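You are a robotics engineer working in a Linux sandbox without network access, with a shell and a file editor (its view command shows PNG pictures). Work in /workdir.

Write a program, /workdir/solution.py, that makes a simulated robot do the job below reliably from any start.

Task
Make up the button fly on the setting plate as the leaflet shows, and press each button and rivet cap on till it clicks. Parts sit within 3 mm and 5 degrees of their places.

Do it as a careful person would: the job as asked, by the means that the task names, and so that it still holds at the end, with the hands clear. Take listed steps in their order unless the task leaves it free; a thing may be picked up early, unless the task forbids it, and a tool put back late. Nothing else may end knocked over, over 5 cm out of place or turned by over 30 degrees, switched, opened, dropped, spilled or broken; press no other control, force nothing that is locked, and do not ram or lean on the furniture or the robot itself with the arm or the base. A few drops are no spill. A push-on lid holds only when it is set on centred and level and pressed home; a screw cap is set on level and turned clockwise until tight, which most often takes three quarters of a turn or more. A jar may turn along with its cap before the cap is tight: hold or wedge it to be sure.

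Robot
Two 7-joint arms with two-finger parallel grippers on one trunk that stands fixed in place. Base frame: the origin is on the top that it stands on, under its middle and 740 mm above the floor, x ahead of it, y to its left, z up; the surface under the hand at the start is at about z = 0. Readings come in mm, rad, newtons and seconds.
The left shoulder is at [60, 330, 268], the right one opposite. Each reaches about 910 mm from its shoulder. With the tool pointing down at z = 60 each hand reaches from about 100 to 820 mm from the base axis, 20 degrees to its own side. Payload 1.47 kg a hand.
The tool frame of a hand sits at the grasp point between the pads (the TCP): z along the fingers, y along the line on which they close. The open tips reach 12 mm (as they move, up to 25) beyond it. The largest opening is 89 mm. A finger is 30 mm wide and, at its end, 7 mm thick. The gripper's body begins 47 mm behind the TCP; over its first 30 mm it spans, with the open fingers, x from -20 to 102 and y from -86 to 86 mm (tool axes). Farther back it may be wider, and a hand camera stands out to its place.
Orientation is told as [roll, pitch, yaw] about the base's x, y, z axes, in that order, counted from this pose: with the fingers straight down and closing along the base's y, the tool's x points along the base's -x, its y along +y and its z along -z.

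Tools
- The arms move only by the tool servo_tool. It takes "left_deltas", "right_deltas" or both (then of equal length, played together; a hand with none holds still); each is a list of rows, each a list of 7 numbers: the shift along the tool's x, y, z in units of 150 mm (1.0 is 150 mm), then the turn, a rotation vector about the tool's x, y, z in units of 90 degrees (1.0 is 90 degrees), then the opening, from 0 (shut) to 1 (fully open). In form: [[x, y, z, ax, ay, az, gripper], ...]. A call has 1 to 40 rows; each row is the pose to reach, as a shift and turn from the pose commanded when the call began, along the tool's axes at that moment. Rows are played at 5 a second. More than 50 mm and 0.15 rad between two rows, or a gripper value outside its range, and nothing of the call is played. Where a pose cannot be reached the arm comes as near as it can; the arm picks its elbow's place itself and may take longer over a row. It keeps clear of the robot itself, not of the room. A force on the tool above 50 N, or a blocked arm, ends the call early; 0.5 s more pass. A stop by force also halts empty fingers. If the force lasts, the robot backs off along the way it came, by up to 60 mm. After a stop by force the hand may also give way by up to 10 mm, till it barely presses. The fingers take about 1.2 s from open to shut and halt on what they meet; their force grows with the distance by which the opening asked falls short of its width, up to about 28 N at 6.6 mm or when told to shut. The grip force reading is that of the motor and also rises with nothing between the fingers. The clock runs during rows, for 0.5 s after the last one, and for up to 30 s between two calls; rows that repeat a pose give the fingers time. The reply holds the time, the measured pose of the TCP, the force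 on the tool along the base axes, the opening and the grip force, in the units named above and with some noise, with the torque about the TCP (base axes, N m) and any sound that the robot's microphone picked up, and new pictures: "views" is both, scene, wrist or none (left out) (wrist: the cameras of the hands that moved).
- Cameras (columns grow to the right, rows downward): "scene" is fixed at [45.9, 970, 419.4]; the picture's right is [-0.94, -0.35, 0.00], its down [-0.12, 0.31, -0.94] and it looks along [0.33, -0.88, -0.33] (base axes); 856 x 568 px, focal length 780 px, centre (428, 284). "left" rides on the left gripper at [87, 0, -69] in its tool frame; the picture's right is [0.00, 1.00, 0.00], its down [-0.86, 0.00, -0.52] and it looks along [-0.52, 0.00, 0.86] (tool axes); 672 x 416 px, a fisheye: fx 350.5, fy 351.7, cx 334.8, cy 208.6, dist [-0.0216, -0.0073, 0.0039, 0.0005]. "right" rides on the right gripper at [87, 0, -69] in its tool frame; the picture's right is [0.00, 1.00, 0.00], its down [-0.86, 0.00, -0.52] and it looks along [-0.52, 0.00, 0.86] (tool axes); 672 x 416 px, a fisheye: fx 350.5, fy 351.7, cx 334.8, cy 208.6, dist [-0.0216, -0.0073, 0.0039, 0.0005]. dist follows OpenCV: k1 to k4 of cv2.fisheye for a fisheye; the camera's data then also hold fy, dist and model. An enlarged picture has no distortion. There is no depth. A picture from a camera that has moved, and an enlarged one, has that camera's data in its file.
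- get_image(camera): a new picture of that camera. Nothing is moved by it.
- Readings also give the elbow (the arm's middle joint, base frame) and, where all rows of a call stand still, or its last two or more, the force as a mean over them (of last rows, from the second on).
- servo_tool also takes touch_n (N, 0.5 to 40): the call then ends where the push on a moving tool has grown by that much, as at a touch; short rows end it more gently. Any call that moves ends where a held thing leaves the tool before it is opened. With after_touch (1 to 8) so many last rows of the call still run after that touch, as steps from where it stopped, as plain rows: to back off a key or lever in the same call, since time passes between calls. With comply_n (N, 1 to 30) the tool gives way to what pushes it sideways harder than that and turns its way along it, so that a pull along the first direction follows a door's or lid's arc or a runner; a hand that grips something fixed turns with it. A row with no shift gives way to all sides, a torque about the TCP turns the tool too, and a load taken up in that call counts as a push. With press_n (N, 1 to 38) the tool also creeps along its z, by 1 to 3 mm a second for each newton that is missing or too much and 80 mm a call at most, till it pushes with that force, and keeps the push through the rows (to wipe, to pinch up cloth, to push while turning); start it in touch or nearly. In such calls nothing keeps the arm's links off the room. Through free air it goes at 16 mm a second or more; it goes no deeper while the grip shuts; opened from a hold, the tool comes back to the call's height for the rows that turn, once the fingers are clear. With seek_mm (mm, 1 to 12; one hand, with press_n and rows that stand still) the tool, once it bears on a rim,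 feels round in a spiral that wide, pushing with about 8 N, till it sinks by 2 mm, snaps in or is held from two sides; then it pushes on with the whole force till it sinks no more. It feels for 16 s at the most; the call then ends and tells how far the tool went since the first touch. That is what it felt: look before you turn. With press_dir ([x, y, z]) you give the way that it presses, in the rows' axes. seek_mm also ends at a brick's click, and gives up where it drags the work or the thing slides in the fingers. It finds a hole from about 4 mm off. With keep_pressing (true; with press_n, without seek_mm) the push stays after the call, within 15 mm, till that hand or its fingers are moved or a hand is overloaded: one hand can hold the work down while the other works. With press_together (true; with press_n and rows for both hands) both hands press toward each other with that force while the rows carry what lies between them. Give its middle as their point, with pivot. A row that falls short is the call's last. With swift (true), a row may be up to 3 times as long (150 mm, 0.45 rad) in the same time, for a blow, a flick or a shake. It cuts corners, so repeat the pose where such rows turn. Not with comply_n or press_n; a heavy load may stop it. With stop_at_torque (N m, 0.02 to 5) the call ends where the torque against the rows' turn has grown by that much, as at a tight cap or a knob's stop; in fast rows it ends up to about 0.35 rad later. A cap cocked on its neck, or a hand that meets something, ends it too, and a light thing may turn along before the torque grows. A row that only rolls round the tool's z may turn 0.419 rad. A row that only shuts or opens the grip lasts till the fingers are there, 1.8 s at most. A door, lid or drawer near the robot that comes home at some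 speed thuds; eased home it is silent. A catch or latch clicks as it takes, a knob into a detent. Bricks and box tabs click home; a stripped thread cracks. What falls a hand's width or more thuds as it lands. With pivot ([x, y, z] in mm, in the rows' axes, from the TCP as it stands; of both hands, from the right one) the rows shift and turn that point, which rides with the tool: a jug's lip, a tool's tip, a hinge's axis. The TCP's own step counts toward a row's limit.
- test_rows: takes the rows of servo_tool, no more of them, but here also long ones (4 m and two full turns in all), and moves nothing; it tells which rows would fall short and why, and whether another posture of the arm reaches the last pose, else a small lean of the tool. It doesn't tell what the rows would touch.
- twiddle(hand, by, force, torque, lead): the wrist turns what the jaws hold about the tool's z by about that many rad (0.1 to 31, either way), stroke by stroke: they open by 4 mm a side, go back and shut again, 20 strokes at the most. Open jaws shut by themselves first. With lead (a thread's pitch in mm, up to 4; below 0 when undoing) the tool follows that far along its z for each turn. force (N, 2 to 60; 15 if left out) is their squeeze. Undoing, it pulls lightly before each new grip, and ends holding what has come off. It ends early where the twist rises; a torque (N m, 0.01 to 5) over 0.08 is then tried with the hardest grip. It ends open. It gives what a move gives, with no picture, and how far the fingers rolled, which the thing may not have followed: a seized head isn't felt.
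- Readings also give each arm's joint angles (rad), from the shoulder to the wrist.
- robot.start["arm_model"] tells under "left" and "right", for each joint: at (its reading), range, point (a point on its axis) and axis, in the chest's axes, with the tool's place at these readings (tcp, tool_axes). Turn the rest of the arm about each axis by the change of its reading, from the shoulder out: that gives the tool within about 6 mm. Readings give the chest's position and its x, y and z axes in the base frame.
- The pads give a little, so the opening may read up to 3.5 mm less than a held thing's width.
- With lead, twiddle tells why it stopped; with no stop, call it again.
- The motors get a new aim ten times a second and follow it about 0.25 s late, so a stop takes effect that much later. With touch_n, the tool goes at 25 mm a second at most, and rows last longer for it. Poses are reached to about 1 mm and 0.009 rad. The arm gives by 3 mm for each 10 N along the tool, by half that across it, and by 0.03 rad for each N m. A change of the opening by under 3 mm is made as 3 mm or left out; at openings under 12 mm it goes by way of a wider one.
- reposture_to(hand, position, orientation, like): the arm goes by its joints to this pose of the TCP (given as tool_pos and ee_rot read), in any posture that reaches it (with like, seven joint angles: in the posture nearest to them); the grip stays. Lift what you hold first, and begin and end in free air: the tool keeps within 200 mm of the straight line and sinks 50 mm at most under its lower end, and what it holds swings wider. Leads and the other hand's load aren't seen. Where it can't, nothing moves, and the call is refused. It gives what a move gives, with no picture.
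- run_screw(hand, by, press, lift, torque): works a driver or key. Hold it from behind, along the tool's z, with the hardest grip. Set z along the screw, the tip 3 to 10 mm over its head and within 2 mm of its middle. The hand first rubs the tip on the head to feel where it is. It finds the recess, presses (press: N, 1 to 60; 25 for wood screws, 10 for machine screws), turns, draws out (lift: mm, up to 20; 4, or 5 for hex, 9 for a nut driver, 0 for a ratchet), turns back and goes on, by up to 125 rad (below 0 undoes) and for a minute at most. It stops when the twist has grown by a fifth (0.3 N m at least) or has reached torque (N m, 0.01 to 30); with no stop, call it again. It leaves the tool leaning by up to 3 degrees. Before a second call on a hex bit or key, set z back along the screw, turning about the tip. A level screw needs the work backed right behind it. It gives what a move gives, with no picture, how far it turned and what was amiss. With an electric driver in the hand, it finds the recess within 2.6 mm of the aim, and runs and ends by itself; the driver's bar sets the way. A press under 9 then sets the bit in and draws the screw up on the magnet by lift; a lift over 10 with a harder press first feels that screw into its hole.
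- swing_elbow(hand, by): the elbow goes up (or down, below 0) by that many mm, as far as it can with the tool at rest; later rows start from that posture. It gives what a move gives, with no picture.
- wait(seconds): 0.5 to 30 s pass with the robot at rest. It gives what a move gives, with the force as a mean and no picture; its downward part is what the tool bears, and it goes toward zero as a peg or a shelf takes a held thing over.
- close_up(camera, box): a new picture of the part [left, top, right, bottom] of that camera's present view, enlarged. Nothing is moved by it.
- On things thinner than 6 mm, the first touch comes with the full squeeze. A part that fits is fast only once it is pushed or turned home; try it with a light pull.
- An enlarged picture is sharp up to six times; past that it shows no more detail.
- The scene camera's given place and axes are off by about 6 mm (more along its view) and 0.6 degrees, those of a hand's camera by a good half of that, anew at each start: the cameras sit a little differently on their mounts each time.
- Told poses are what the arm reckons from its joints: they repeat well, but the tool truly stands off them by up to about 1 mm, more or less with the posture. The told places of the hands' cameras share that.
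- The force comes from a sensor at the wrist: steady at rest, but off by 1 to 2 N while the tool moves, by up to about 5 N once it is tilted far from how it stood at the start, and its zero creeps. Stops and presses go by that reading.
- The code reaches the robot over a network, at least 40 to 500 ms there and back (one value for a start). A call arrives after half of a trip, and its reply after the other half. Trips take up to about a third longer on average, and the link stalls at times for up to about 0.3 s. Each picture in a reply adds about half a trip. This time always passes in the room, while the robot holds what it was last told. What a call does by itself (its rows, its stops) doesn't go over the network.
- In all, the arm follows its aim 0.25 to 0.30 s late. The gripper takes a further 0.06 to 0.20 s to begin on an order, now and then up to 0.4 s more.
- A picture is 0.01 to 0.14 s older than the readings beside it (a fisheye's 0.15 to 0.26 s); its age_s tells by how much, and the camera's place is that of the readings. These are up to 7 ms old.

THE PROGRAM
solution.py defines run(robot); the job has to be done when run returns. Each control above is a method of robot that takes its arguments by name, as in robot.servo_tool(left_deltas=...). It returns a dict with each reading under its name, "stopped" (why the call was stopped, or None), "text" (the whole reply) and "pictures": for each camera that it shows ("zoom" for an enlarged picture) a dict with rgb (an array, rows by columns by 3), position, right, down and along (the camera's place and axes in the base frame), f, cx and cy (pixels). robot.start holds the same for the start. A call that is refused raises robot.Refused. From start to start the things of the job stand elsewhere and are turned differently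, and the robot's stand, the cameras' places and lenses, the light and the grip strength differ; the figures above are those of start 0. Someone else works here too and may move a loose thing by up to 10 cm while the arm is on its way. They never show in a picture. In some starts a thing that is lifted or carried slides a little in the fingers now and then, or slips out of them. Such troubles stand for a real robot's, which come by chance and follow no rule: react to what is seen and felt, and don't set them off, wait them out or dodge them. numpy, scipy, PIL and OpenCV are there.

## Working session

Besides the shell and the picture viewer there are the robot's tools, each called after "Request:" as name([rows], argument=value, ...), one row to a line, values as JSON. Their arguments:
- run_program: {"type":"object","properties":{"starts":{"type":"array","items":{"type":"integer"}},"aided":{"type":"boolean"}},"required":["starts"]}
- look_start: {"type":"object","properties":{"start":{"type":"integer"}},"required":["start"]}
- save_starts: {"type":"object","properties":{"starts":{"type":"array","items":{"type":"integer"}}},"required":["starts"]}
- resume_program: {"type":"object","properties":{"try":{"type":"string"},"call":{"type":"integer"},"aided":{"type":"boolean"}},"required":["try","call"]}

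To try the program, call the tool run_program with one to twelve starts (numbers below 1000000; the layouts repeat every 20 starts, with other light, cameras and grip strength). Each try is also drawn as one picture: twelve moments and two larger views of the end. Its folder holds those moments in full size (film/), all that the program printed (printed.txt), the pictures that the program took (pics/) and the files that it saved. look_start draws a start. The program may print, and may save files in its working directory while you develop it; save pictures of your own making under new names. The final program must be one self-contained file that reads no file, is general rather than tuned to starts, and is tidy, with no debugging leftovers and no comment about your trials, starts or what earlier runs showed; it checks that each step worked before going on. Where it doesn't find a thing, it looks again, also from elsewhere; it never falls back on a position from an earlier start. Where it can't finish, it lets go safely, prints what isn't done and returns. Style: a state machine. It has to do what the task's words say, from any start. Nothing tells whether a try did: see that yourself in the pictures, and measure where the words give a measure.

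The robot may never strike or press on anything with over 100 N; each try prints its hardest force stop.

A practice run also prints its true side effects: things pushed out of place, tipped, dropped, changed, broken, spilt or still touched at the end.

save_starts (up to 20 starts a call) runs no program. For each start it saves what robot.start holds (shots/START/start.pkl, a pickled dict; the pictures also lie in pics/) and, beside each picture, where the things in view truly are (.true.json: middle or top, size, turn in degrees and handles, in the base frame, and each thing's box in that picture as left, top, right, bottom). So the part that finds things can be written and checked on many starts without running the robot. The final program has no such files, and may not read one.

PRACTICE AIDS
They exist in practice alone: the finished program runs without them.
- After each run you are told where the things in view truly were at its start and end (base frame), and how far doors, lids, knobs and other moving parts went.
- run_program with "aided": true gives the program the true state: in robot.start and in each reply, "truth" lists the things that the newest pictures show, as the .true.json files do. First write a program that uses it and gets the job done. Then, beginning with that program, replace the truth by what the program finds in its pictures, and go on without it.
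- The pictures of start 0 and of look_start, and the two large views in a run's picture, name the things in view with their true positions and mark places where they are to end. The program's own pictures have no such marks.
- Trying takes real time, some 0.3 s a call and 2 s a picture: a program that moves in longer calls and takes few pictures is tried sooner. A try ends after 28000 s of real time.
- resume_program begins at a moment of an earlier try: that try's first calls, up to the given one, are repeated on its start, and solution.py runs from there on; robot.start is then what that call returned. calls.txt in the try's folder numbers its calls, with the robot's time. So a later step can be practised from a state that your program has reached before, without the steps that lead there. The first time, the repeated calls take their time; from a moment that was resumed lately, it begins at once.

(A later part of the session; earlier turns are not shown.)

Request:
run_program(starts=[0,1,3,5,8,12,17,20,21,23,32,37], aided=true)

```text
start 0: the program ran to its end; ended at 577 s after 350 calls; force stops 0; side effects: none; picture: runs/019_start0/film.png
truly, at the start (base frame, mm): button tack middle [195.0, -5.0, 15.0], turned -90.0 degrees; button tack middle [207.0, -40.0, 15.0], turned -90.0 degrees; button tack middle [175.0, 51.0, 15.0], turned 143.0 degrees; button tack middle [160.0, -254.0, 6.0], turned -168.0 degrees; button tack middle [119.0, -88.0, 6.0], turned -116.0 degrees; rivet post middle [442.0, 215.0, 16.0], turned -3.0 degrees; rivet post middle [410.0, 66.0, 16.0], turned 9.0 degrees; denim fly piece middle [349.0, 373.0, 25.0], turned -90.0 degrees; leather patch middle [410.0, -40.0, 23.0], turned 0.0 degrees; jeans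 button middle [260.0, 0.0, 14.0], turned -90.0 degrees; jeans button middle [296.0, -165.0, 14.0], turned -21.0 degrees; jeans button middle [286.0, -44.0, 14.0], turned -25.0 degrees; jeans button middle [368.0, -146.0, 14.0], turned -168.0 degrees; jeans button middle [334.0, -89.0, 14.0], turned -128.0 degrees; rivet cap middle [172.0, 108.0, 13.0], turned 134.0 degrees; rivet cap middle [174.0, -35.0, 13.0], turned 4.0 degrees
truly, at the end (base frame, mm): button tack middle [315.0, 192.0, 25.0], turned -51.0 degrees; button tack middle [315.0, 231.0, 25.0], turned -79.0 degrees; button tack middle [315.0, 154.0, 25.0], turned 172.0 degrees; button tack middle [315.0, 78.0, 25.0], turned -177.0 degrees; button tack middle [315.0, 116.0, 25.0], turned -105.0 degrees; rivet post middle [228.0, 230.0, 26.0], turned -2.0 degrees; rivet post middle [270.0, 230.0, 26.0], turned 10.0 degrees; denim fly piece middle [271.0, 153.0, 23.0], turned -90.0 degrees; leather patch middle [408.0, -40.0, 23.0], turned 0.0 degrees; jeans button middle [260.0, 0.0, 14.0], turned -90.0 degrees; jeans button middle [296.0, -165.0, 14.0], turned -21.0 degrees; jeans button middle [286.0, -44.0, 14.0], turned -25.0 degrees; jeans button middle [368.0, -146.0, 14.0], turned -168.0 degrees; jeans button middle [334.0, -89.0, 14.0], turned -128.0 degrees; rivet cap middle [172.0, 108.0, 13.0], turned 134.0 degrees; rivet cap middle [174.0, -35.0, 13.0], turned 4.0 degrees
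pick: the left hand fell short
INJECT drop denim [29. 64.  1.]
carry: injected
INJECT drop leather patch [ -9. -21.  11.]
carry: injected
Not fitted: 5 x button, 2 x rivet cap
clock 577 real 1524 views 117

start 1: the program ran to its end; ended at 1675 s after 1122 calls; force stops 0; side effects: none; picture: runs/019_start1/film.png
truly, at the start (base frame, mm): button tack middle [245.0, -55.0, 15.0], turned -90.0 degrees; button tack middle [257.0, -90.0, 15.0], turned -90.0 degrees; button tack middle [508.0, -137.0, 15.0], turned 1.0 degrees; button tack middle [275.0, -261.0, 6.0], turned 11.0 degrees; button tack middle [252.0, -228.0, 15.0], turned -134.0 degrees; rivet post middle [405.0, -35.0, 16.0], turned -56.0 degrees; rivet post middle [498.0, -7.0, 16.0], turned -24.0 degrees; denim fly piece middle [399.0, 323.0, 25.0], turned -90.0 degrees; leather patch middle [460.0, -90.0, 23.0], turned 0.0 degrees; jeans button middle [310.0, -50.0, 14.0], turned -90.0 degrees; jeans button middle [325.0, -88.0, 14.0], turned -90.0 degrees; jeans button middle [351.0, -135.0, 14.0], turned 104.0 degrees; jeans button middle [213.0, 29.0, 14.0], turned -95.0 degrees; jeans button middle [310.0, -228.0, 14.0], turned -114.0 degrees; rivet cap middle [473.0, -242.0, 4.0], turned -116.0 degrees; rivet cap middle [390.0, -243.0, 4.0], turned 91.0 degrees
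truly, at the end (base frame, mm): button tack middle [362.0, 143.0, 25.0], turned -145.0 degrees; button tack middle [364.0, 67.0, 25.0], turned -102.0 degrees; button tack middle [362.0, 181.0, 25.0], turned 62.0 degrees; button tack middle [364.0, 29.0, 25.0], turned 17.0 degrees; button tack middle [363.0, 105.0, 25.0], turned -136.0 degrees; rivet post middle [317.0, 181.0, 26.0], turned -127.0 degrees; rivet post middle [275.0, 180.0, 26.0], turned -66.0 degrees; denim fly piece middle [317.0, 103.0, 23.0], turned -90.0 degrees; leather patch middle [402.0, 36.0, 22.0], turned 77.0 degrees; jeans button middle [310.0, -50.0, 14.0], turned -90.0 degrees; jeans button middle [325.0, -88.0, 14.0], turned -90.0 degrees; jeans button middle [351.0, -135.0, 14.0], turned 104.0 degrees; jeans button middle [213.0, 29.0, 14.0], turned -95.0 degrees; jeans button middle [310.0, -228.0, 14.0], turned -114.0 degrees; rivet cap middle [473.0, -242.0, 4.0], turned -116.0 degrees; rivet cap middle [390.0, -243.0, 4.0], turned 91.0 degrees
INJECT drag denim [-27.  12.   0.]
carry: the left hand fell short
inspect: a tack has left its seat
inspect: a tack has left its seat
inspect: a tack has left its seat
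inspect: a rivet post has left its seat
inspect: a rivet post has left its seat
lower: the tack stops 4.2 mm above its seat
lower: the tack stops 3.8 mm above its seat
approach: the tack is no longer where it was
approach: the rivet post is no longer where it was
approach: the rivet post is no longer where it was
lower: the denim stops 10.4 mm above its seat
INJECT drop leather patch [24. -1. 15.]
carry: injected
inspect: a denim has left its seat
pick: the fingers read 37.8 mm on the denim
lower: the denim stops 9.6 mm above its seat
INJECT drop leather patch [  79. -149.   13.]
carry: injected
Not fitted: 5 x button, 2 x rivet cap
clock 1674 real 4076 views 351

start 3: the program ran to its end; ended at 1406 s after 859 calls; force stops 0; side effects: none; picture: runs/019_start3/film.png
truly, at the start (base frame, mm): button tack middle [195.0, -55.0, 15.0], turned -90.0 degrees; button tack middle [207.0, -90.0, 15.0], turned -90.0 degrees; button tack middle [327.0, -147.0, 15.0], turned -96.0 degrees; button tack middle [91.0, -191.0, 6.0], turned 144.0 degrees; button tack middle [216.0, -198.0, 15.0], turned -105.0 degrees; rivet post middle [381.0, 98.0, 16.0], turned 129.0 degrees; denim fly piece middle [350.0, 323.0, 25.0], turned -90.0 degrees; leather patch middle [410.0, -90.0, 23.0], turned 0.0 degrees; jeans button middle [260.0, -50.0, 14.0], turned -90.0 degrees; jeans button middle [437.0, -151.0, 14.0], turned 28.0 degrees; jeans button middle [175.0, -94.0, 14.0], turned 165.0 degrees; jeans button middle [269.0, -125.0, 14.0], turned -170.0 degrees; jeans button middle [413.0, -217.0, 14.0], turned 44.0 degrees; rivet cap middle [297.0, -93.0, 13.0], turned 48.0 degrees; rivet cap middle [365.0, -137.0, 13.0], turned 143.0 degrees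; button fly leaflet middle [576.0, 118.0, 133.0], turned -91.0 degrees
truly, at the end (base frame, mm): button tack middle [348.0, 113.0, 23.0], turned -79.0 degrees; button tack middle [346.0, 148.0, 25.0], turned -92.0 degrees; button tack middle [354.0, 185.0, 25.0], turned -131.0 degrees; button tack middle [323.0, 36.0, 25.0], turned 143.0 degrees; button tack middle [330.0, 74.0, 25.0], turned -126.0 degrees; rivet post middle [310.0, 195.0, 26.0], turned 88.0 degrees; denim fly piece middle [268.0, 103.0, 27.0], turned -90.0 degrees; leather patch middle [410.0, -90.0, 23.0], turned 0.0 degrees; jeans button middle [260.0, -50.0, 14.0], turned -90.0 degrees; jeans button middle [437.0, -151.0, 14.0], turned 28.0 degrees; jeans button middle [175.0, -94.0, 14.0], turned 165.0 degrees; jeans button middle [269.0, -125.0, 14.0], turned -170.0 degrees; jeans button middle [413.0, -217.0, 14.0], turned 44.0 degrees; rivet cap middle [297.0, -93.0, 13.0], turned 48.0 degrees; rivet cap middle [365.0, -137.0, 13.0], turned 143.0 degrees; small blue jeans middle [349.0, 634.0, 30.0], its own corners (two of the hem, then the upper outer ends) [[342.0, 645.0, 2.0], [266.0, 637.0, 6.0], [246.0, 580.0, 16.0], [343.0, 693.0, 61.0]], the middle of its top edge [352.0, 621.0, 37.0], 22% lying open
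INJECT drag denim [31.  9.  0.]
carry: injected
lower: the denim stops 10.1 mm above its seat
lower: the denim stops 9.7 mm above its seat
approach: the denim is no longer where it was
lower: the denim stops 10.4 mm above its seat
lower: the denim stops 8.0 mm above its seat
Not fitted: 1 x denim, 1 x leather patch, 5 x button, 2 x rivet cap
clock 1406 real 3492 views 267

start 5: the program ran to its end; ended at 1270 s after 820 calls; force stops 0; side effects: none; picture: runs/019_start5/film.png
truly, at the start (base frame, mm): button tack middle [195.0, -55.0, 15.0], turned -90.0 degrees; button tack middle [207.0, -90.0, 15.0], turned -90.0 degrees; button tack middle [363.0, -189.0, 15.0], turned 151.0 degrees; button tack middle [55.0, -221.0, 6.0], turned 58.0 degrees; button tack middle [143.0, -134.0, 6.0], turned -34.0 degrees; rivet post middle [305.0, -105.0, 16.0], turned 171.0 degrees; rivet post middle [361.0, -68.0, 16.0], turned 51.0 degrees; denim fly piece middle [350.0, 323.0, 25.0], turned -90.0 degrees; leather patch middle [410.0, -90.0, 23.0], turned 0.0 degrees; jeans button middle [260.0, -50.0, 14.0], turned -90.0 degrees; jeans button middle [246.0, -243.0, 5.0], turned -111.0 degrees; jeans button middle [331.0, -144.0, 14.0], turned 144.0 degrees; jeans button middle [400.0, -135.0, 14.0], turned -108.0 degrees; jeans button middle [322.0, -221.0, 14.0], turned 149.0 degrees; rivet cap middle [411.0, -221.0, 13.0], turned -85.0 degrees; rivet cap middle [422.0, -172.0, 13.0], turned -128.0 degrees
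truly, at the end (base frame, mm): button tack middle [334.0, 141.0, 25.0], turned -61.0 degrees; button tack middle [340.0, 103.0, 25.0], turned -69.0 degrees; button tack middle [328.0, 179.0, 25.0], turned 131.0 degrees; button tack middle [352.0, 28.0, 25.0], turned 111.0 degrees; button tack middle [345.0, 66.0, 25.0], turned 32.0 degrees; rivet post middle [283.0, 171.0, 26.0], turned 158.0 degrees; rivet post middle [241.0, 164.0, 26.0], turned 66.0 degrees; denim fly piece middle [350.0, 322.0, 25.0], turned -90.0 degrees; leather patch middle [410.0, -90.0, 23.0], turned 0.0 degrees; jeans button middle [260.0, -50.0, 14.0], turned -90.0 degrees; jeans button middle [246.0, -243.0, 5.0], turned -111.0 degrees; jeans button middle [331.0, -144.0, 14.0], turned 144.0 degrees; jeans button middle [400.0, -135.0, 14.0], turned -108.0 degrees; jeans button middle [322.0, -221.0, 14.0], turned 149.0 degrees; rivet cap middle [411.0, -221.0, 13.0], turned -85.0 degrees; rivet cap middle [422.0, -172.0, 13.0], turned -128.0 degrees
INJECT drag denim [28.  1.  0.]
carry: injected
lower: the denim stops 11.1 mm above its seat
lower: the denim stops 10.6 mm above its seat
lower: the denim stops 11.0 mm above its seat
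lower: the denim stops 10.5 mm above its seat
lower: the denim stops 11.4 mm above its seat
lower: the denim stops 12.6 mm above its seat
Not fitted: 1 x denim, 1 x leather patch, 5 x button, 2 x rivet cap
clock 1270 real 3520 views 232

start 8: the program ran to its end; ended at 524 s after 336 calls; force stops 0; side effects: none; picture: runs/019_start8/film.png
truly, at the start (base frame, mm): button tack middle [195.0, -105.0, 15.0], turned -90.0 degrees; button tack middle [207.0, -140.0, 15.0], turned -90.0 degrees; button tack middle [364.0, -202.0, 15.0], turned -91.0 degrees; button tack middle [218.0, -316.0, 6.0], turned -98.0 degrees; button tack middle [58.0, -225.0, 6.0], turned -61.0 degrees; rivet post middle [421.0, -65.0, 16.0], turned 108.0 degrees; rivet post middle [454.0, -149.0, 16.0], turned 25.0 degrees; denim fly piece middle [350.0, 273.0, 25.0], turned -90.0 degrees; leather patch middle [410.0, -140.0, 23.0], turned 0.0 degrees; jeans button middle [260.0, -100.0, 14.0], turned -90.0 degrees; jeans button middle [301.0, -139.0, 14.0], turned -131.0 degrees; jeans button middle [149.0, -132.0, 5.0], turned -53.0 degrees; jeans button middle [439.0, -224.0, 14.0], turned -111.0 degrees; jeans button middle [300.0, -84.0, 14.0], turned 36.0 degrees; rivet cap middle [166.0, -72.0, 13.0], turned -82.0 degrees; rivet cap middle [357.0, -292.0, 4.0], turned 112.0 degrees
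truly, at the end (base frame, mm): button tack middle [315.0, 54.0, 25.0], turned -80.0 degrees; button tack middle [315.0, 16.0, 25.0], turned -21.0 degrees; button tack middle [315.0, -22.0, 25.0], turned -13.0 degrees; rivet post middle [270.0, 130.0, 26.0], turned 59.0 degrees; rivet post middle [228.0, 130.0, 26.0], turned -56.0 degrees; denim fly piece middle [269.0, 53.0, 23.0], turned -90.0 degrees; leather patch middle [269.0, 186.0, 11.0], turned -83.0 degrees; jeans button middle [260.0, -100.0, 14.0], turned -90.0 degrees; jeans button middle [301.0, -139.0, 14.0], turned -132.0 degrees; jeans button middle [149.0, -132.0, 5.0], turned -53.0 degrees; jeans button middle [439.0, -224.0, 14.0], turned -111.0 degrees; jeans button middle [300.0, -84.0, 14.0], turned 36.0 degrees; rivet cap middle [166.0, -72.0, 13.0], turned -82.0 degrees; rivet cap middle [357.0, -292.0, 4.0], turned 112.0 degrees; small blue jeans middle [349.0, 584.0, 30.0], its own corners (two of the hem, then the upper outer ends) [[342.0, 595.0, 2.0], [266.0, 587.0, 6.0], [246.0, 530.0, 16.0], [343.0, 643.0, 61.0]], the middle of its top edge [352.0, 571.0, 37.0], 22% lying open
approach: the tack is no longer where it was
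INJECT drop denim [ 21. 103.  16.]
carry: injected
INJECT drop leather patch [20.  8. 17.]
carry: injected
Not fitted: 5 x button, 2 x rivet cap
clock 524 real 1426 views 111

start 12: the program ran to its end; ended at 1385 s after 861 calls; force stops 0; side effects: none; picture: runs/019_start12/film.png
truly, at the start (base frame, mm): button tack middle [195.0, -5.0, 15.0], turned -90.0 degrees; button tack middle [207.0, -40.0, 15.0], turned -90.0 degrees; button tack middle [283.0, -33.0, 15.0], turned 57.0 degrees; button tack middle [137.0, -161.0, 6.0], turned 19.0 degrees; button tack middle [223.0, -261.0, 6.0], turned -157.0 degrees; rivet post middle [429.0, 36.0, 16.0], turned -24.0 degrees; rivet post middle [392.0, 200.0, 16.0], turned 62.0 degrees; denim fly piece middle [349.0, 373.0, 25.0], turned -90.0 degrees; leather patch middle [410.0, -40.0, 23.0], turned 0.0 degrees; jeans button middle [260.0, 0.0, 14.0], turned -90.0 degrees; jeans button middle [309.0, -164.0, 14.0], turned -12.0 degrees; jeans button middle [346.0, -149.0, 14.0], turned 121.0 degrees; jeans button middle [447.0, -156.0, 14.0], turned -37.0 degrees; jeans button middle [303.0, -119.0, 14.0], turned 50.0 degrees; rivet cap middle [437.0, -99.0, 13.0], turned -46.0 degrees; rivet cap middle [301.0, -75.0, 13.0], turned 117.0 degrees
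truly, at the end (base frame, mm): button tack middle [317.0, 194.0, 25.0], turned -64.0 degrees; button tack middle [316.0, 156.0, 25.0], turned -39.0 degrees; button tack middle [318.0, 232.0, 25.0], turned 63.0 degrees; button tack middle [315.0, 79.0, 25.0], turned 62.0 degrees; button tack middle [317.0, 117.0, 25.0], turned -170.0 degrees; rivet post middle [278.0, 237.0, 23.0], turned -35.0 degrees; rivet post middle [257.0, 262.0, 28.0], turned 31.0 degrees; denim fly piece middle [349.0, 374.0, 25.0], turned -90.0 degrees; leather patch middle [410.0, -40.0, 23.0], turned 0.0 degrees; jeans button middle [260.0, 0.0, 14.0], turned -90.0 degrees; jeans button middle [309.0, -164.0, 14.0], turned -12.0 degrees; jeans button middle [346.0, -149.0, 14.0], turned 121.0 degrees; jeans button middle [447.0, -156.0, 14.0], turned -37.0 degrees; jeans button middle [303.0, -119.0, 14.0], turned 50.0 degrees; rivet cap middle [437.0, -99.0, 13.0], turned -46.0 degrees; rivet cap middle [301.0, -75.0, 13.0], turned 117.0 degrees
pick: the fingers read 0.0 mm on the tack
INJECT drag denim [12. 14.  0.]
carry: injected
inspect: a tack has left its seat
approach: the tack is no longer where it was
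lower: the denim stops 8.2 mm above its seat
lower: the denim stops 8.8 mm above its seat
lower: the denim stops 9.0 mm above its seat
lower: the denim stops 9.1 mm above its seat
lower: the denim stops 8.9 mm above its seat
lower: the denim stops 8.2 mm above its seat
Not fitted: 1 x denim, 1 x leather patch, 5 x button, 2 x rivet cap
clock 1385 real 3771 views 267

start 17: the program ran to its end; ended at 2150 s after 1480 calls; force stops 0; side effects: none; picture: runs/019_start17/film.png
truly, at the start (base frame, mm): button tack middle [195.0, -5.0, 15.0], turned -90.0 degrees; button tack middle [207.0, -40.0, 15.0], turned -90.0 degrees; button tack middle [153.0, -16.0, 6.0], turned -62.0 degrees; button tack middle [150.0, -101.0, 6.0], turned 137.0 degrees; button tack middle [235.0, -120.0, 15.0], turned -70.0 degrees; rivet post middle [433.0, 61.0, 16.0], turned 167.0 degrees; rivet post middle [381.0, 69.0, 16.0], turned -55.0 degrees; denim fly piece middle [350.0, 373.0, 25.0], turned -90.0 degrees; leather patch middle [410.0, -40.0, 23.0], turned 0.0 degrees; jeans button middle [260.0, 0.0, 14.0], turned -90.0 degrees; jeans button middle [164.0, 169.0, 14.0], turned 105.0 degrees; jeans button middle [443.0, -101.0, 14.0], turned -111.0 degrees; jeans button middle [354.0, -194.0, 5.0], turned 58.0 degrees; jeans button middle [393.0, -139.0, 14.0], turned 150.0 degrees; rivet cap middle [149.0, 24.0, 4.0], turned -54.0 degrees; rivet cap middle [310.0, -105.0, 13.0], turned 31.0 degrees
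truly, at the end (base frame, mm): button tack middle [315.0, 230.0, 25.0], turned -160.0 degrees; button tack middle [315.0, 192.0, 25.0], turned -140.0 degrees; button tack middle [315.0, 78.0, 25.0], turned -33.0 degrees; button tack middle [315.0, 116.0, 25.0], turned -176.0 degrees; button tack middle [315.0, 154.0, 25.0], turned -53.0 degrees; rivet post middle [270.0, 230.0, 26.0], turned -149.0 degrees; rivet post middle [228.0, 230.0, 26.0], turned -56.0 degrees; denim fly piece middle [270.0, 152.0, 23.0], turned -90.0 degrees; leather patch middle [238.0, 255.0, 25.0], turned 116.0 degrees; jeans button middle [260.0, 0.0, 14.0], turned -90.0 degrees; jeans button middle [164.0, 169.0, 14.0], turned 105.0 degrees; jeans button middle [443.0, -101.0, 14.0], turned -111.0 degrees; jeans button middle [354.0, -194.0, 5.0], turned 58.0 degrees; jeans button middle [393.0, -139.0, 14.0], turned 150.0 degrees; rivet cap middle [149.0, 24.0, 4.0], turned -54.0 degrees; rivet cap middle [310.0, -105.0, 13.0], turned 31.0 degrees
approach: the tack is no longer where it was
approach: the tack is no longer where it was
study: the tack is no longer where it was
INJECT drag denim [-22.   9.   0.]
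carry: injected
pick: the fingers read 44.9 mm on the denim
inspect: a tack has left its seat
inspect: a rivet post has left its seat
inspect: a rivet post has left its seat
approach: the tack is no longer where it was
study: the rivet post is no longer where it was
study: the rivet post is no longer where it was
study: the tack is no longer where it was
inspect: a tack has left its seat
lower: the tack stops 3.8 mm above its seat
lower: the tack stops 3.2 mm above its seat
study: the rivet post is no longer where it was
lower: the denim stops 7.9 mm above its seat
lower: the denim stops 11.3 mm above its seat
INJECT drop leather patch [-11.  15.   3.]
carry: injected
Not fitted: 5 x button, 2 x rivet cap
clock 2150 real 4591 views 612

start 20: the program ran to its end; ended at 1160 s after 696 calls; force stops 0; side effects: none; picture: runs/019_start20/film.png
truly, at the start (base frame, mm): button tack middle [195.0, -5.0, 15.0], turned -90.0 degrees; button tack middle [207.0, -40.0, 15.0], turned -90.0 degrees; button tack middle [175.0, 51.0, 15.0], turned 143.0 degrees; button tack middle [160.0, -254.0, 6.0], turned -168.0 degrees; button tack middle [118.0, -88.0, 6.0], turned -116.0 degrees; rivet post middle [442.0, 215.0, 16.0], turned -3.0 degrees; rivet post middle [410.0, 66.0, 16.0], turned 9.0 degrees; denim fly piece middle [350.0, 373.0, 25.0], turned -90.0 degrees; leather patch middle [410.0, -40.0, 23.0], turned 0.0 degrees; jeans button middle [260.0, 0.0, 14.0], turned -90.0 degrees; jeans button middle [296.0, -165.0, 14.0], turned -21.0 degrees; jeans button middle [286.0, -44.0, 14.0], turned -25.0 degrees; jeans button middle [368.0, -146.0, 14.0], turned -168.0 degrees; jeans button middle [334.0, -89.0, 14.0], turned -128.0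 degrees; rivet cap middle [172.0, 108.0, 13.0], turned 133.0 degrees; rivet cap middle [174.0, -35.0, 13.0], turned 4.0 degrees
truly, at the end (base frame, mm): button tack middle [314.0, 192.0, 25.0], turned -31.0 degrees; button tack middle [315.0, 230.0, 25.0], turned 0.0 degrees; button tack middle [315.0, 77.0, 25.0], turned -146.0 degrees; button tack middle [315.0, 116.0, 25.0], turned -165.0 degrees; button tack middle [315.0, 154.0, 25.0], turned -105.0 degrees; rivet post middle [228.0, 229.0, 26.0], turned 37.0 degrees; rivet post middle [270.0, 230.0, 26.0], turned 48.0 degrees; denim fly piece middle [268.0, 152.0, 23.0], turned -90.0 degrees; leather patch middle [409.0, -39.0, 23.0], turned -180.0 degrees; jeans button middle [260.0, 0.0, 14.0], turned -90.0 degrees; jeans button middle [296.0, -165.0, 14.0], turned -21.0 degrees; jeans button middle [286.0, -44.0, 14.0], turned -26.0 degrees; jeans button middle [368.0, -146.0, 14.0], turned -168.0 degrees; jeans button middle [334.0, -89.0, 14.0], turned -128.0 degrees; rivet cap middle [172.0, 108.0, 13.0], turned 133.0 degrees; rivet cap middle [174.0, -35.0, 13.0], turned 4.0 degrees
pick: stopped in row 6 (left hand): the held thing left the tool; the commanded pose is now the measured one
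carry: stopped (left hand): the held thing left the tool; the commanded pose is now the measured one
pick: stopped in row 7 (left hand): the held thing left the tool; the commanded pose is now the measured one
pick: the left hand fell short
INJECT drop denim [  6. -16.   6.]
carry: injected
carry: stopped (left hand): the held thing left the tool; the commanded pose is now the measured one
inspect: a tack has left its seat
INJECT drop leather patch [ 1. 17.  9.]
carry: injected
Not fitted: 5 x button, 2 x rivet cap
clock 1160 real 2773 views 267

start 21: the program ran to its end; ended at 2791 s after 1498 calls; force stops 0; side effects: none; picture: runs/019_start21/film.png
truly, at the start (base frame, mm): button tack middle [245.0, -55.0, 15.0], turned -90.0 degrees; button tack middle [257.0, -90.0, 15.0], turned -90.0 degrees; button tack middle [508.0, -137.0, 15.0], turned 1.0 degrees; button tack middle [275.0, -261.0, 6.0], turned 11.0 degrees; button tack middle [252.0, -228.0, 15.0], turned -134.0 degrees; rivet post middle [405.0, -35.0, 16.0], turned -56.0 degrees; rivet post middle [498.0, -7.0, 16.0], turned -24.0 degrees; denim fly piece middle [399.0, 323.0, 25.0], turned -90.0 degrees; leather patch middle [460.0, -90.0, 23.0], turned 0.0 degrees; jeans button middle [310.0, -50.0, 14.0], turned -90.0 degrees; jeans button middle [325.0, -88.0, 14.0], turned -90.0 degrees; jeans button middle [351.0, -135.0, 14.0], turned 104.0 degrees; jeans button middle [213.0, 29.0, 14.0], turned -95.0 degrees; jeans button middle [310.0, -228.0, 14.0], turned -114.0 degrees; rivet cap middle [473.0, -242.0, 4.0], turned -116.0 degrees; rivet cap middle [390.0, -243.0, 4.0], turned 91.0 degrees
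truly, at the end (base frame, mm): button tack middle [365.0, 183.0, 25.0], turned -134.0 degrees; button tack middle [364.0, 107.0, 25.0], turned -94.0 degrees; button tack middle [364.0, 70.0, 25.0], turned -179.0 degrees; button tack middle [364.0, 31.0, 25.0], turned -16.0 degrees; button tack middle [365.0, 146.0, 25.0], turned -176.0 degrees; rivet post middle [320.0, 184.0, 26.0], turned -78.0 degrees; rivet post middle [461.0, 129.0, 16.0], turned -102.0 degrees; denim fly piece middle [399.0, 322.0, 25.0], turned -91.0 degrees; leather patch middle [460.0, -90.0, 23.0], turned 0.0 degrees; jeans button middle [310.0, -50.0, 14.0], turned -90.0 degrees; jeans button middle [325.0, -88.0, 14.0], turned -90.0 degrees; jeans button middle [351.0, -135.0, 14.0], turned 104.0 degrees; jeans button middle [213.0, 29.0, 14.0], turned -95.0 degrees; jeans button middle [310.0, -228.0, 14.0], turned -114.0 degrees; rivet cap middle [473.0, -242.0, 4.0], turned -116.0 degrees; rivet cap middle [390.0, -243.0, 4.0], turned 91.0 degrees
approach: the tack is no longer where it was
INJECT drag denim [-12.  47.   0.]
carry: injected
inspect: a rivet post has left its seat
inspect: a tack has left its seat
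inspect: a tack has left its seat
inspect: a tack has left its seat
approach: the tack is no longer where it was
lower: the tack stops 4.0 mm above its seat
approach: the tack is no longer where it was
study: the tack is no longer where it was
approach: the tack is no longer where it was
study: the tack is no longer where it was
inspect: a rivet post has left its seat
approach: the rivet post is no longer where it was
study: the tack is no longer where it was
pick: the fingers met something beside the rivet post
pick: the fingers met something beside the rivet post
pick: the fingers met something beside the rivet post
lower: the rivet post stops 1.6 mm above its seat
lower: the rivet post stops 2.0 mm above its seat
lower: the rivet post stops 2.0 mm above its seat
lower: the rivet post stops 2.0 mm above its seat
lower: the rivet post stops 1.9 mm above its seat
Not fitted: 1 x rivet post, 1 x denim, 1 x leather patch, 5 x button, 2 x rivet cap
clock 2791 real 4944 views 542

start 23: the program ran to its end; ended at 858 s after 453 calls; force stops 0; side effects: none; picture: runs/019_start23/film.png
truly, at the start (base frame, mm): button tack middle [195.0, -55.0, 15.0], turned -90.0 degrees; button tack middle [207.0, -90.0, 15.0], turned -90.0 degrees; button tack middle [327.0, -147.0, 15.0], turned -96.0 degrees; button tack middle [91.0, -191.0, 6.0], turned 144.0 degrees; button tack middle [216.0, -198.0, 15.0], turned -105.0 degrees; rivet post middle [381.0, 98.0, 16.0], turned 129.0 degrees; rivet post middle [433.0, -2.0, 16.0], turned 14.0 degrees; denim fly piece middle [350.0, 323.0, 25.0], turned -90.0 degrees; leather patch middle [410.0, -90.0, 23.0], turned 0.0 degrees; jeans button middle [260.0, -50.0, 14.0], turned -90.0 degrees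; jeans button middle [437.0, -151.0, 14.0], turned 28.0 degrees; jeans button middle [175.0, -94.0, 14.0], turned 165.0 degrees; jeans button middle [269.0, -125.0, 14.0], turned -170.0 degrees; jeans button middle [413.0, -217.0, 14.0], turned 44.0 degrees; rivet cap middle [297.0, -93.0, 13.0], turned 48.0 degrees; rivet cap middle [365.0, -137.0, 13.0], turned 143.0 degrees
truly, at the end (base frame, mm): button tack middle [315.0, 29.0, 25.0], turned 104.0 degrees; button tack middle [316.0, 180.0, 25.0], turned -34.0 degrees; rivet post middle [271.0, 180.0, 26.0], turned 109.0 degrees; rivet post middle [229.0, 181.0, 26.0], turned 13.0 degrees; denim fly piece middle [271.0, 104.0, 23.0], turned -90.0 degrees; leather patch middle [412.0, -88.0, 23.0], turned 0.0 degrees; jeans button middle [260.0, -50.0, 14.0], turned -90.0 degrees; jeans button middle [437.0, -151.0, 14.0], turned 28.0 degrees; jeans button middle [175.0, -94.0, 14.0], turned 165.0 degrees; jeans button middle [269.0, -125.0, 14.0], turned -170.0 degrees; jeans button middle [413.0, -217.0, 14.0], turned 44.0 degrees; rivet cap middle [297.0, -93.0, 13.0], turned 48.0 degrees; rivet cap middle [365.0, -137.0, 13.0], turned 143.0 degrees; small blue jeans middle [349.0, 634.0, 30.0], its own corners (two of the hem, then the upper outer ends) [[342.0, 645.0, 2.0], [266.0, 637.0, 6.0], [246.0, 580.0, 16.0], [343.0, 693.0, 61.0]], the middle of its top edge [352.0, 621.0, 37.0], 22% lying open
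carry: stopped (left hand): the held thing left the tool; the commanded pose is now the measured one
pick: the fingers met something beside the rivet post
INJECT drop denim [-10.   7.   8.]
carry: injected
INJECT drop leather patch [ -1. -12.   3.]
carry: injected
Not fitted: 5 x button, 2 x rivet cap
clock 858 real 2237 views 151

start 32: the program ran to its end; ended at 545 s after 372 calls; force stops 0; side effects: none; picture: runs/019_start32/film.png
truly, at the start (base frame, mm): button tack middle [195.0, -5.0, 15.0], turned -90.0 degrees; button tack middle [207.0, -40.0, 15.0], turned -90.0 degrees; button tack middle [283.0, -33.0, 15.0], turned 57.0 degrees; button tack middle [137.0, -161.0, 6.0], turned 19.0 degrees; button tack middle [223.0, -261.0, 6.0], turned -157.0 degrees; rivet post middle [429.0, 36.0, 16.0], turned -24.0 degrees; rivet post middle [392.0, 200.0, 16.0], turned 62.0 degrees; denim fly piece middle [349.0, 373.0, 25.0], turned -90.0 degrees; leather patch middle [410.0, -40.0, 23.0], turned 0.0 degrees; jeans button middle [260.0, 0.0, 14.0], turned -90.0 degrees; jeans button middle [309.0, -164.0, 14.0], turned -12.0 degrees; jeans button middle [346.0, -149.0, 14.0], turned 121.0 degrees; jeans button middle [447.0, -156.0, 14.0], turned -37.0 degrees; jeans button middle [303.0, -119.0, 14.0], turned 50.0 degrees; rivet cap middle [437.0, -99.0, 13.0], turned -46.0 degrees; rivet cap middle [301.0, -75.0, 13.0], turned 117.0 degrees
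truly, at the end (base frame, mm): button tack middle [315.0, 155.0, 25.0], turned -60.0 degrees; button tack middle [315.0, 116.0, 25.0], turned -60.0 degrees; button tack middle [315.0, 192.0, 25.0], turned 67.0 degrees; button tack middle [315.0, 78.0, 25.0], turned 79.0 degrees; rivet post middle [270.0, 230.0, 26.0], turned -23.0 degrees; rivet post middle [228.0, 230.0, 26.0], turned 63.0 degrees; denim fly piece middle [270.0, 154.0, 23.0], turned -90.0 degrees; leather patch middle [408.0, -39.0, 23.0], turned 179.0 degrees; jeans button middle [260.0, 0.0, 14.0], turned -90.0 degrees; jeans button middle [309.0, -164.0, 14.0], turned -12.0 degrees; jeans button middle [346.0, -149.0, 14.0], turned 121.0 degrees; jeans button middle [447.0, -156.0, 14.0], turned -37.0 degrees; jeans button middle [303.0, -119.0, 14.0], turned 50.0 degrees; rivet cap middle [437.0, -99.0, 13.0], turned -46.0 degrees; rivet cap middle [301.0, -75.0, 13.0], turned 117.0 degrees; button fly leaflet middle [588.0, 195.0, 133.0], turned -88.0 degrees
INJECT drop denim [22.  3. 11.]
carry: injected
INJECT drop leather patch [  6. -16.   6.]
carry: injected
Not fitted: 5 x button, 2 x rivet cap
clock 545 real 1499 views 124

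start 37: the program ran to its end; ended at 1548 s after 884 calls; force stops 0; side effects: none; picture: runs/019_start37/film.png
truly, at the start (base frame, mm): button tack middle [195.0, -5.0, 15.0], turned -90.0 degrees; button tack middle [207.0, -40.0, 15.0], turned -90.0 degrees; button tack middle [153.0, -16.0, 6.0], turned -62.0 degrees; button tack middle [150.0, -101.0, 6.0], turned 137.0 degrees; button tack middle [235.0, -120.0, 15.0], turned -70.0 degrees; rivet post middle [433.0, 61.0, 16.0], turned 167.0 degrees; rivet post middle [381.0, 69.0, 16.0], turned -55.0 degrees; denim fly piece middle [349.0, 373.0, 25.0], turned -90.0 degrees; leather patch middle [410.0, -40.0, 23.0], turned 0.0 degrees; jeans button middle [260.0, 0.0, 14.0], turned -90.0 degrees; jeans button middle [164.0, 169.0, 14.0], turned 105.0 degrees; jeans button middle [443.0, -101.0, 14.0], turned -111.0 degrees; jeans button middle [354.0, -194.0, 5.0], turned 58.0 degrees; jeans button middle [393.0, -139.0, 14.0], turned 150.0 degrees; rivet cap middle [149.0, 24.0, 4.0], turned -54.0 degrees; rivet cap middle [310.0, -105.0, 13.0], turned 31.0 degrees
truly, at the end (base frame, mm): button tack middle [316.0, 224.0, 25.0], turned -92.0 degrees; button tack middle [315.0, 148.0, 25.0], turned -60.0 degrees; button tack middle [313.0, 71.0, 25.0], turned -13.0 degrees; button tack middle [314.0, 110.0, 25.0], turned -179.0 degrees; button tack middle [315.0, 186.0, 25.0], turned -110.0 degrees; rivet post middle [271.0, 226.0, 26.0], turned 166.0 degrees; rivet post middle [228.0, 226.0, 26.0], turned -58.0 degrees; denim fly piece middle [349.0, 371.0, 25.0], turned -90.0 degrees; leather patch middle [410.0, -40.0, 23.0], turned 0.0 degrees; jeans button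 middle [260.0, 0.0, 14.0], turned -90.0 degrees; jeans button middle [164.0, 169.0, 14.0], turned 105.0 degrees; jeans button middle [443.0, -101.0, 14.0], turned -111.0 degrees; jeans button middle [354.0, -194.0, 5.0], turned 58.0 degrees; jeans button middle [393.0, -139.0, 14.0], turned 150.0 degrees; rivet cap middle [149.0, 24.0, 4.0], turned -54.0 degrees; rivet cap middle [310.0, -105.0, 13.0], turned 31.0 degrees
pick: the fingers met something beside the tack
INJECT drag denim [  1. -12.   0.]
carry: injected
lower: the denim stops 11.6 mm above its seat
lower: the denim stops 10.8 mm above its seat
lower: the denim stops 12.1 mm above its seat
lower: the denim stops 11.0 mm above its seat
lower: stopped in row 10 (left hand): the held thing left the tool; the commanded pose is now the measured one
lower: the denim stops 12.2 mm above its seat
Not fitted: 1 x denim, 1 x leather patch, 5 x button, 2 x rivet cap
clock 1548 real 3963 views 265
```

```bash
cd /workdir/dev; cp -r src src_019; wc -l src/*; cat build.sh; cat src/00_head.py src/10_shapes.py
```

```text
   118 src/00_head.py
   139 src/10_shapes.py
   278 src/20_vision.py
   134 src/30_bench.py
   240 src/40_arm.py
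   367 src/50_plan.py
   354 src/60_find.py
   441 src/70_job.py
    82 src/90_debug.py
     5 src/91_survey.py
    18 src/92_right.py
     3 src/93_cal.py
    24 src/94_drop.py
  2203 total
#!/bin/bash
# usage: build.sh [debug files...]  (no args = final build)
cd /workdir/dev/src
cat 00_head.py 10_shapes.py 20_vision.py 30_bench.py 40_arm.py 50_plan.py 60_find.py 70_job.py "$@" > /workdir/solution.py
python -m py_compile /workdir/solution.py && wc -l /workdir/solution.py
"""Make up the button fly on the setting plate.

The leaflet's order is: five tacks and two rivet posts into the plate's recesses, the denim over
them, the leather patch over the posts, then five buttons and two caps pressed on till they click.

Everything is found in the hand cameras' pictures by fitting the parts' outlines to edges. A part
that has fallen over is stood up on a free spot first. `Job` is the state machine.
Lengths are in mm, angles in rad, forces in N; poses are 4 x 4 matrices in the base frame.
"""
import collections
import contextlib
import functools
import itertools

import cv2
import numpy as np
from scipy.optimize import least_squares
from scipy.sparse.csgraph import dijkstra
from scipy.spatial.transform import Rotation

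UP = np.array([0.0, 0.0, 1.0])
DOWN = np.diag([-1.0, 1.0, -1.0, 1.0])  # the tool with its fingers straight down
DEGREE = np.pi / 180
inverse = np.linalg.inv


class Setback(Exception):
    """A step did not work; the job tidies up, looks again and goes on."""


class NoWay(Setback):
    """An arm cannot be brought to where it is wanted; nothing has come to harm."""


# --------------------------------------------------------------------------------------------
# Poses
# --------------------------------------------------------------------------------------------

def length(vectors):
    return np.linalg.norm(vectors, axis=-1)


def unit(vectors):
    return vectors / (length(vectors)[..., None] + 1e-12)


def shift(offsets):
    offsets = np.asarray(offsets, float)
    poses = np.tile(np.eye(4), offsets.shape[:-1] + (1, 1))
    poses[..., :3, 3] = offsets
    return poses


def turn(axis, angles):
    poses = np.tile(np.eye(4), np.shape(angles) + (1, 1))
    i, j = {"x": (1, 2), "y": (2, 0), "z": (0, 1)}[axis]
    poses[..., i, i] = poses[..., j, j] = np.cos(angles)
    poses[..., j, i], poses[..., i, j] = np.sin(angles), -np.sin(angles)
    return poses


def apply(poses, points):
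    """The points carried by one pose, or a list of points carried by each of many poses."""
    origin = poses[:3, 3] if poses.ndim == 2 else poses[..., None, :3, 3]
    return np.asarray(points) @ np.swapaxes(poses[..., :3, :3], -1, -2) + origin


def lowest(poses, points):
    return apply(poses, points)[..., 2].min(axis=-1)


def raised(pose, height):
    return shift(height * UP) @ pose


def nudged(pose, offset, rotation, pivot):
    """The pose turned about a pivot by a rotation vector, then shifted."""
    motion = np.eye(4)
    motion[:3, :3] = Rotation.from_rotvec(rotation).as_matrix()
    return shift(pivot + offset) @ motion @ shift(-pivot) @ pose


def rotation_between(first, second):
    """The rotation vector, in base axes, that takes the first pose's axes to the second's."""
    return Rotation.from_matrix(second[:3, :3] @ first[:3, :3].T).as_rotvec()


def along(axis):
    """A pose with this z axis and a level y axis."""
    return turn("z", np.arctan2(axis[1], axis[0])) @ turn("y", np.arccos(np.clip(axis[2], -1, 1)))


def tilt_of(poses):
    return np.arccos(np.clip(poses[..., 2, 2], -1, 1))


def yaw_of(pose):
    return np.arctan2(pose[1, 0], pose[0, 0])


def full_turn(count):
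    return np.arange(count) * 2 * np.pi / count


def circle(count):
    angles = full_turn(count)
    return np.stack([np.cos(angles), np.sin(angles), np.zeros(count)], axis=1)


def grid(xs, ys, z=0.0):
    return np.stack(np.broadcast_arrays(np.asarray(xs, float)[:, None], ys, z), axis=-1)


def spread(half, step):
    count = int(round(half / step))
    return np.arange(-count, count + 1) * step


# --------------------------------------------------------------------------------------------
# The shapes of the things
# --------------------------------------------------------------------------------------------

class Turned:
    """A small metal part, round about its z axis, with its origin in its underside.

    pieces: convex profiles as (height, radius); marks: circles that show as creases;
    bands: (height, width) where the fingers can hold it; steady: the tilt from which it still
    falls upright; bite: how far the fingertips go past the first band when it is fitted.
    """

    def __init__(self, name, metal, pieces, marks=(), bands=(), steady=0.0, bite=0.0):
        self.name, self.metal, self.marks, self.bands = name, metal, marks, bands
        self.steady, self.bite = steady, bite
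        self.pieces = [np.array(piece, float) for piece in pieces]
        self.height, self.radius = np.vstack(self.pieces).max(axis=0)
        self.middle = UP * self.height / 2
        self.cloud = np.vstack([h * UP + r * circle(24) for h, r in np.vstack(self.pieces)])

    def outline(self, pose, eye):
        """Points, tangents and weights (1 on the silhouette) of the edges that the eye sees."""
        sight = unit(apply(inverse(pose), eye) - self.middle)
        points, tangents, weights = self._edges(2 * int(np.arccos(sight[2]) / DEGREE / 2) + 1)
        facing = pose @ turn("z", np.arctan2(sight[1], sight[0]))
        return apply(facing, points), tangents @ facing[:3, :3].T, weights

    @functools.lru_cache(maxsize=None)
    def _edges(self, degrees):
        across, side, sight = turn("y", degrees * DEGREE)[:3, :3].T
        points, tangents = [], []
        for piece in self.pieces:
            cloud = np.vstack([h * UP + r * circle(72) for h, r in piece])
            flat = np.stack([cloud @ across, cloud @ side], axis=1)
            hull = cv2.convexHull(flat.astype(np.float32), returnPoints=False)[:, 0]
            hull = np.append(hull, hull[0])
            run = np.append(0, np.cumsum(length(np.diff(flat[hull], axis=0))))
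            stops = np.arange(0.3, run[-1], 0.6)
            points.append(np.stack([np.interp(stops, run, c) for c in cloud[hull].T], axis=1))
            tangents.append(np.diff(cloud[hull], axis=0)[np.searchsorted(run, stops) - 1])
        on_hulls = sum(map(len, points))
        for h, r in self.marks:
            spokes = circle(int(10 * r))
            points.append(h * UP + r * spokes)
            tangents.append(np.cross(UP, spokes))
        points, tangents = np.vstack(points), np.vstack(tangents)
        depths = spread(20, 0.25)
        rays = points[:, None] + depths[:, None] * sight
        within = np.zeros(rays.shape[:2], bool)
        for piece in self.pieces:
            radius = np.interp(rays[..., 2], piece[:, 0], piece[:, 1], left=0, right=0)
            within |= (length(rays[..., :2]) < radius - 0.1) & (abs(depths) > 0.3)
        shown = ~within[:, depths > 0].any(axis=1)
        doubled = length(np.cross(points[:, None] - points, sight)) < 0.35
        shown &= ~(np.tril(doubled, -1) & shown).any(axis=1)
        weights = np.where(within.any(axis=1), 0.8, 1.0)
        weights[on_hulls:] = 0.5
        return points[shown], tangents[shown], weights[shown]


class Flat:
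    """A flat thing with its origin in its top face.

    corners: its outline, anticlockwise; frame: a closed line printed on it;
    holes, radii: the circles that show round each hole.
    """

    def __init__(self, name, thickness, corners, frame=(), holes=(), radii=(), rimmed=True):
        self.name, self.thickness, self.radii = name, thickness, radii
        self.corners = np.array([(x, y, 0.0) for x, y in corners])
        self.holes = np.array([(x, y, 0.0) for x, y in holes])
        self.cloud = np.vstack([self.corners, self.corners - thickness * UP])
        self.low, self.high = self.cloud.min(axis=0), self.cloud.max(axis=0)
        self.middle = (self.low + self.high) / 2 * (1, 1, 0)
        self.radius = length(self.high - self.middle)
        lines = [self._line(self.corners)] if rimmed else []
        lines += [self._line(np.array([(x, y, 0.0) for x, y in frame]))] if frame else []
        for hole, circles in zip(self.holes, radii):
            lines += [(hole + r * circle(36), np.cross(UP, circle(36))) for r in circles]
        self.points, self.tangents = (np.vstack(a) for a in zip(*lines))
        self.rim = np.arange(len(lines[0][0]) if rimmed else 0)

    @staticmethod
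    def _line(corners):
        sides = np.roll(corners, -1, axis=0) - corners
        counts = np.ceil(length(sides) / min(5, length(sides).sum() / 100)).astype(int)
        points = [corner + side * (np.arange(count)[:, None] + 0.5) / count
                  for corner, side, count in zip(corners, sides, counts)]
        return np.vstack(points), np.repeat(unit(sides), counts, axis=0)

    def outline(self, pose, eye):
        """Points, tangents and weights of the edges that show from the eye."""
        sight = apply(inverse(pose), eye) - self.points[self.rim]
        facing = self.rim[(np.cross(self.tangents[self.rim], UP) * sight).sum(axis=1) > 0]
        points = self.points.copy()
        points[facing] -= self.thickness * UP
        return apply(pose, points), self.tangents @ pose[:3, :3].T, np.ones(len(points))


def oblong(x0, x1, y0, y1):
    return [(x0, y0), (x1, y0), (x1, y1), (x0, y1)]


TACK = Turned("tack", "steel", [[(0, 6), (1.5, 6)], [(1.5, 1.5), (9.3, 1.5), (12, 0.35)]],
              marks=[(0, 6), (1.5, 6)],
              bands=[(6.5, 3), (0.75, 12)], steady=45 * DEGREE, bite=2.5)
POST = Turned("rivet post", "copper", [[(0, 5), (1.5, 5)], [(1.5, 1.5), (11.2, 1.5), (14, 0.3)]],
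              marks=[(0, 5), (1.5, 5)],
              bands=[(6.5, 3), (0.75, 10)], steady=35 * DEGREE, bite=2.5)
BUTTON = Turned("button", "brass",
                [[(0, 4.75), (6, 4.75)], [(6, 8.2), (7.2, 9.5), (10, 9.5), (10.6, 8.7)]],
                marks=[(0, 4.75), (0, 2.7), (10, 9.5), (10.6, 8.7), (10.6, 7.45), (10.6, 2.8)],
                bands=[(8.5, 19), (0.6, 9.5)], steady=18 * DEGREE, bite=4.5)
CAP = Turned("rivet cap", "copper",
             [[(0, 5.9), (3, 5.55)], [(3, 5.55), (3.4, 6), (6.2, 6), (7, 5.2)]],
             marks=[(0, 5.9), (0, 2.7), (6.2, 6), (7, 5.2), (7, 3.95), (7, 2.75)],
             bands=[(4.5, 12), (2, 12)], steady=35 * DEGREE, bite=2.7)

ROW = [(0, -38.0 * k) for k in range(5)]
PAIR = [(-45.0, 0), (-87.0, 0)]
BARE_SPOT = (-66, -133, 0)  # on the plate, well away from its recesses and edges
RECESS = 2.0
PLATE = Flat("setting plate", 12, oblong(-115, 34, -185, 34), holes=ROW + PAIR,
             radii=[(8.3, 9.5)] * 5 + [(7.3, 8.5)] * 2, rimmed=False)
DENIM = Flat("denim", 4, [(-21, -175), (21, -175), (21, 21), (-112, 21), (-112, -21), (-21, -21)],
             holes=ROW + PAIR, radii=[(2.8, 3.7)] * 7)
PATCH = Flat("leather patch", 3, oblong(-34, 34, -17, 17), holes=[(-21, 0), (21, 0)],
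             radii=[(2.6,)] * 2)
MAT = Flat("mat", 9, oblong(-150, 150, -338, 338), frame=oblong(-147, 147, -335, 335))
LEAFLET = Flat("leaflet", 3, oblong(0, 300, -210, 210))
FINGERTIPS = Flat("shut fingertips", 0, oblong(0, 14, -6.1, 6.1))
LEAFLET_SLOPE = 60 * DEGREE
PLATE_TOP = MAT.thickness + PLATE.thickness
SMALL = (TACK, POST, BUTTON, CAP)
PINS = (TACK, POST)
FLATS = (DENIM, PATCH)
SHAFTS = {pin: Turned(pin.name, pin.metal, pin.pieces[1:]) for pin in PINS}
```

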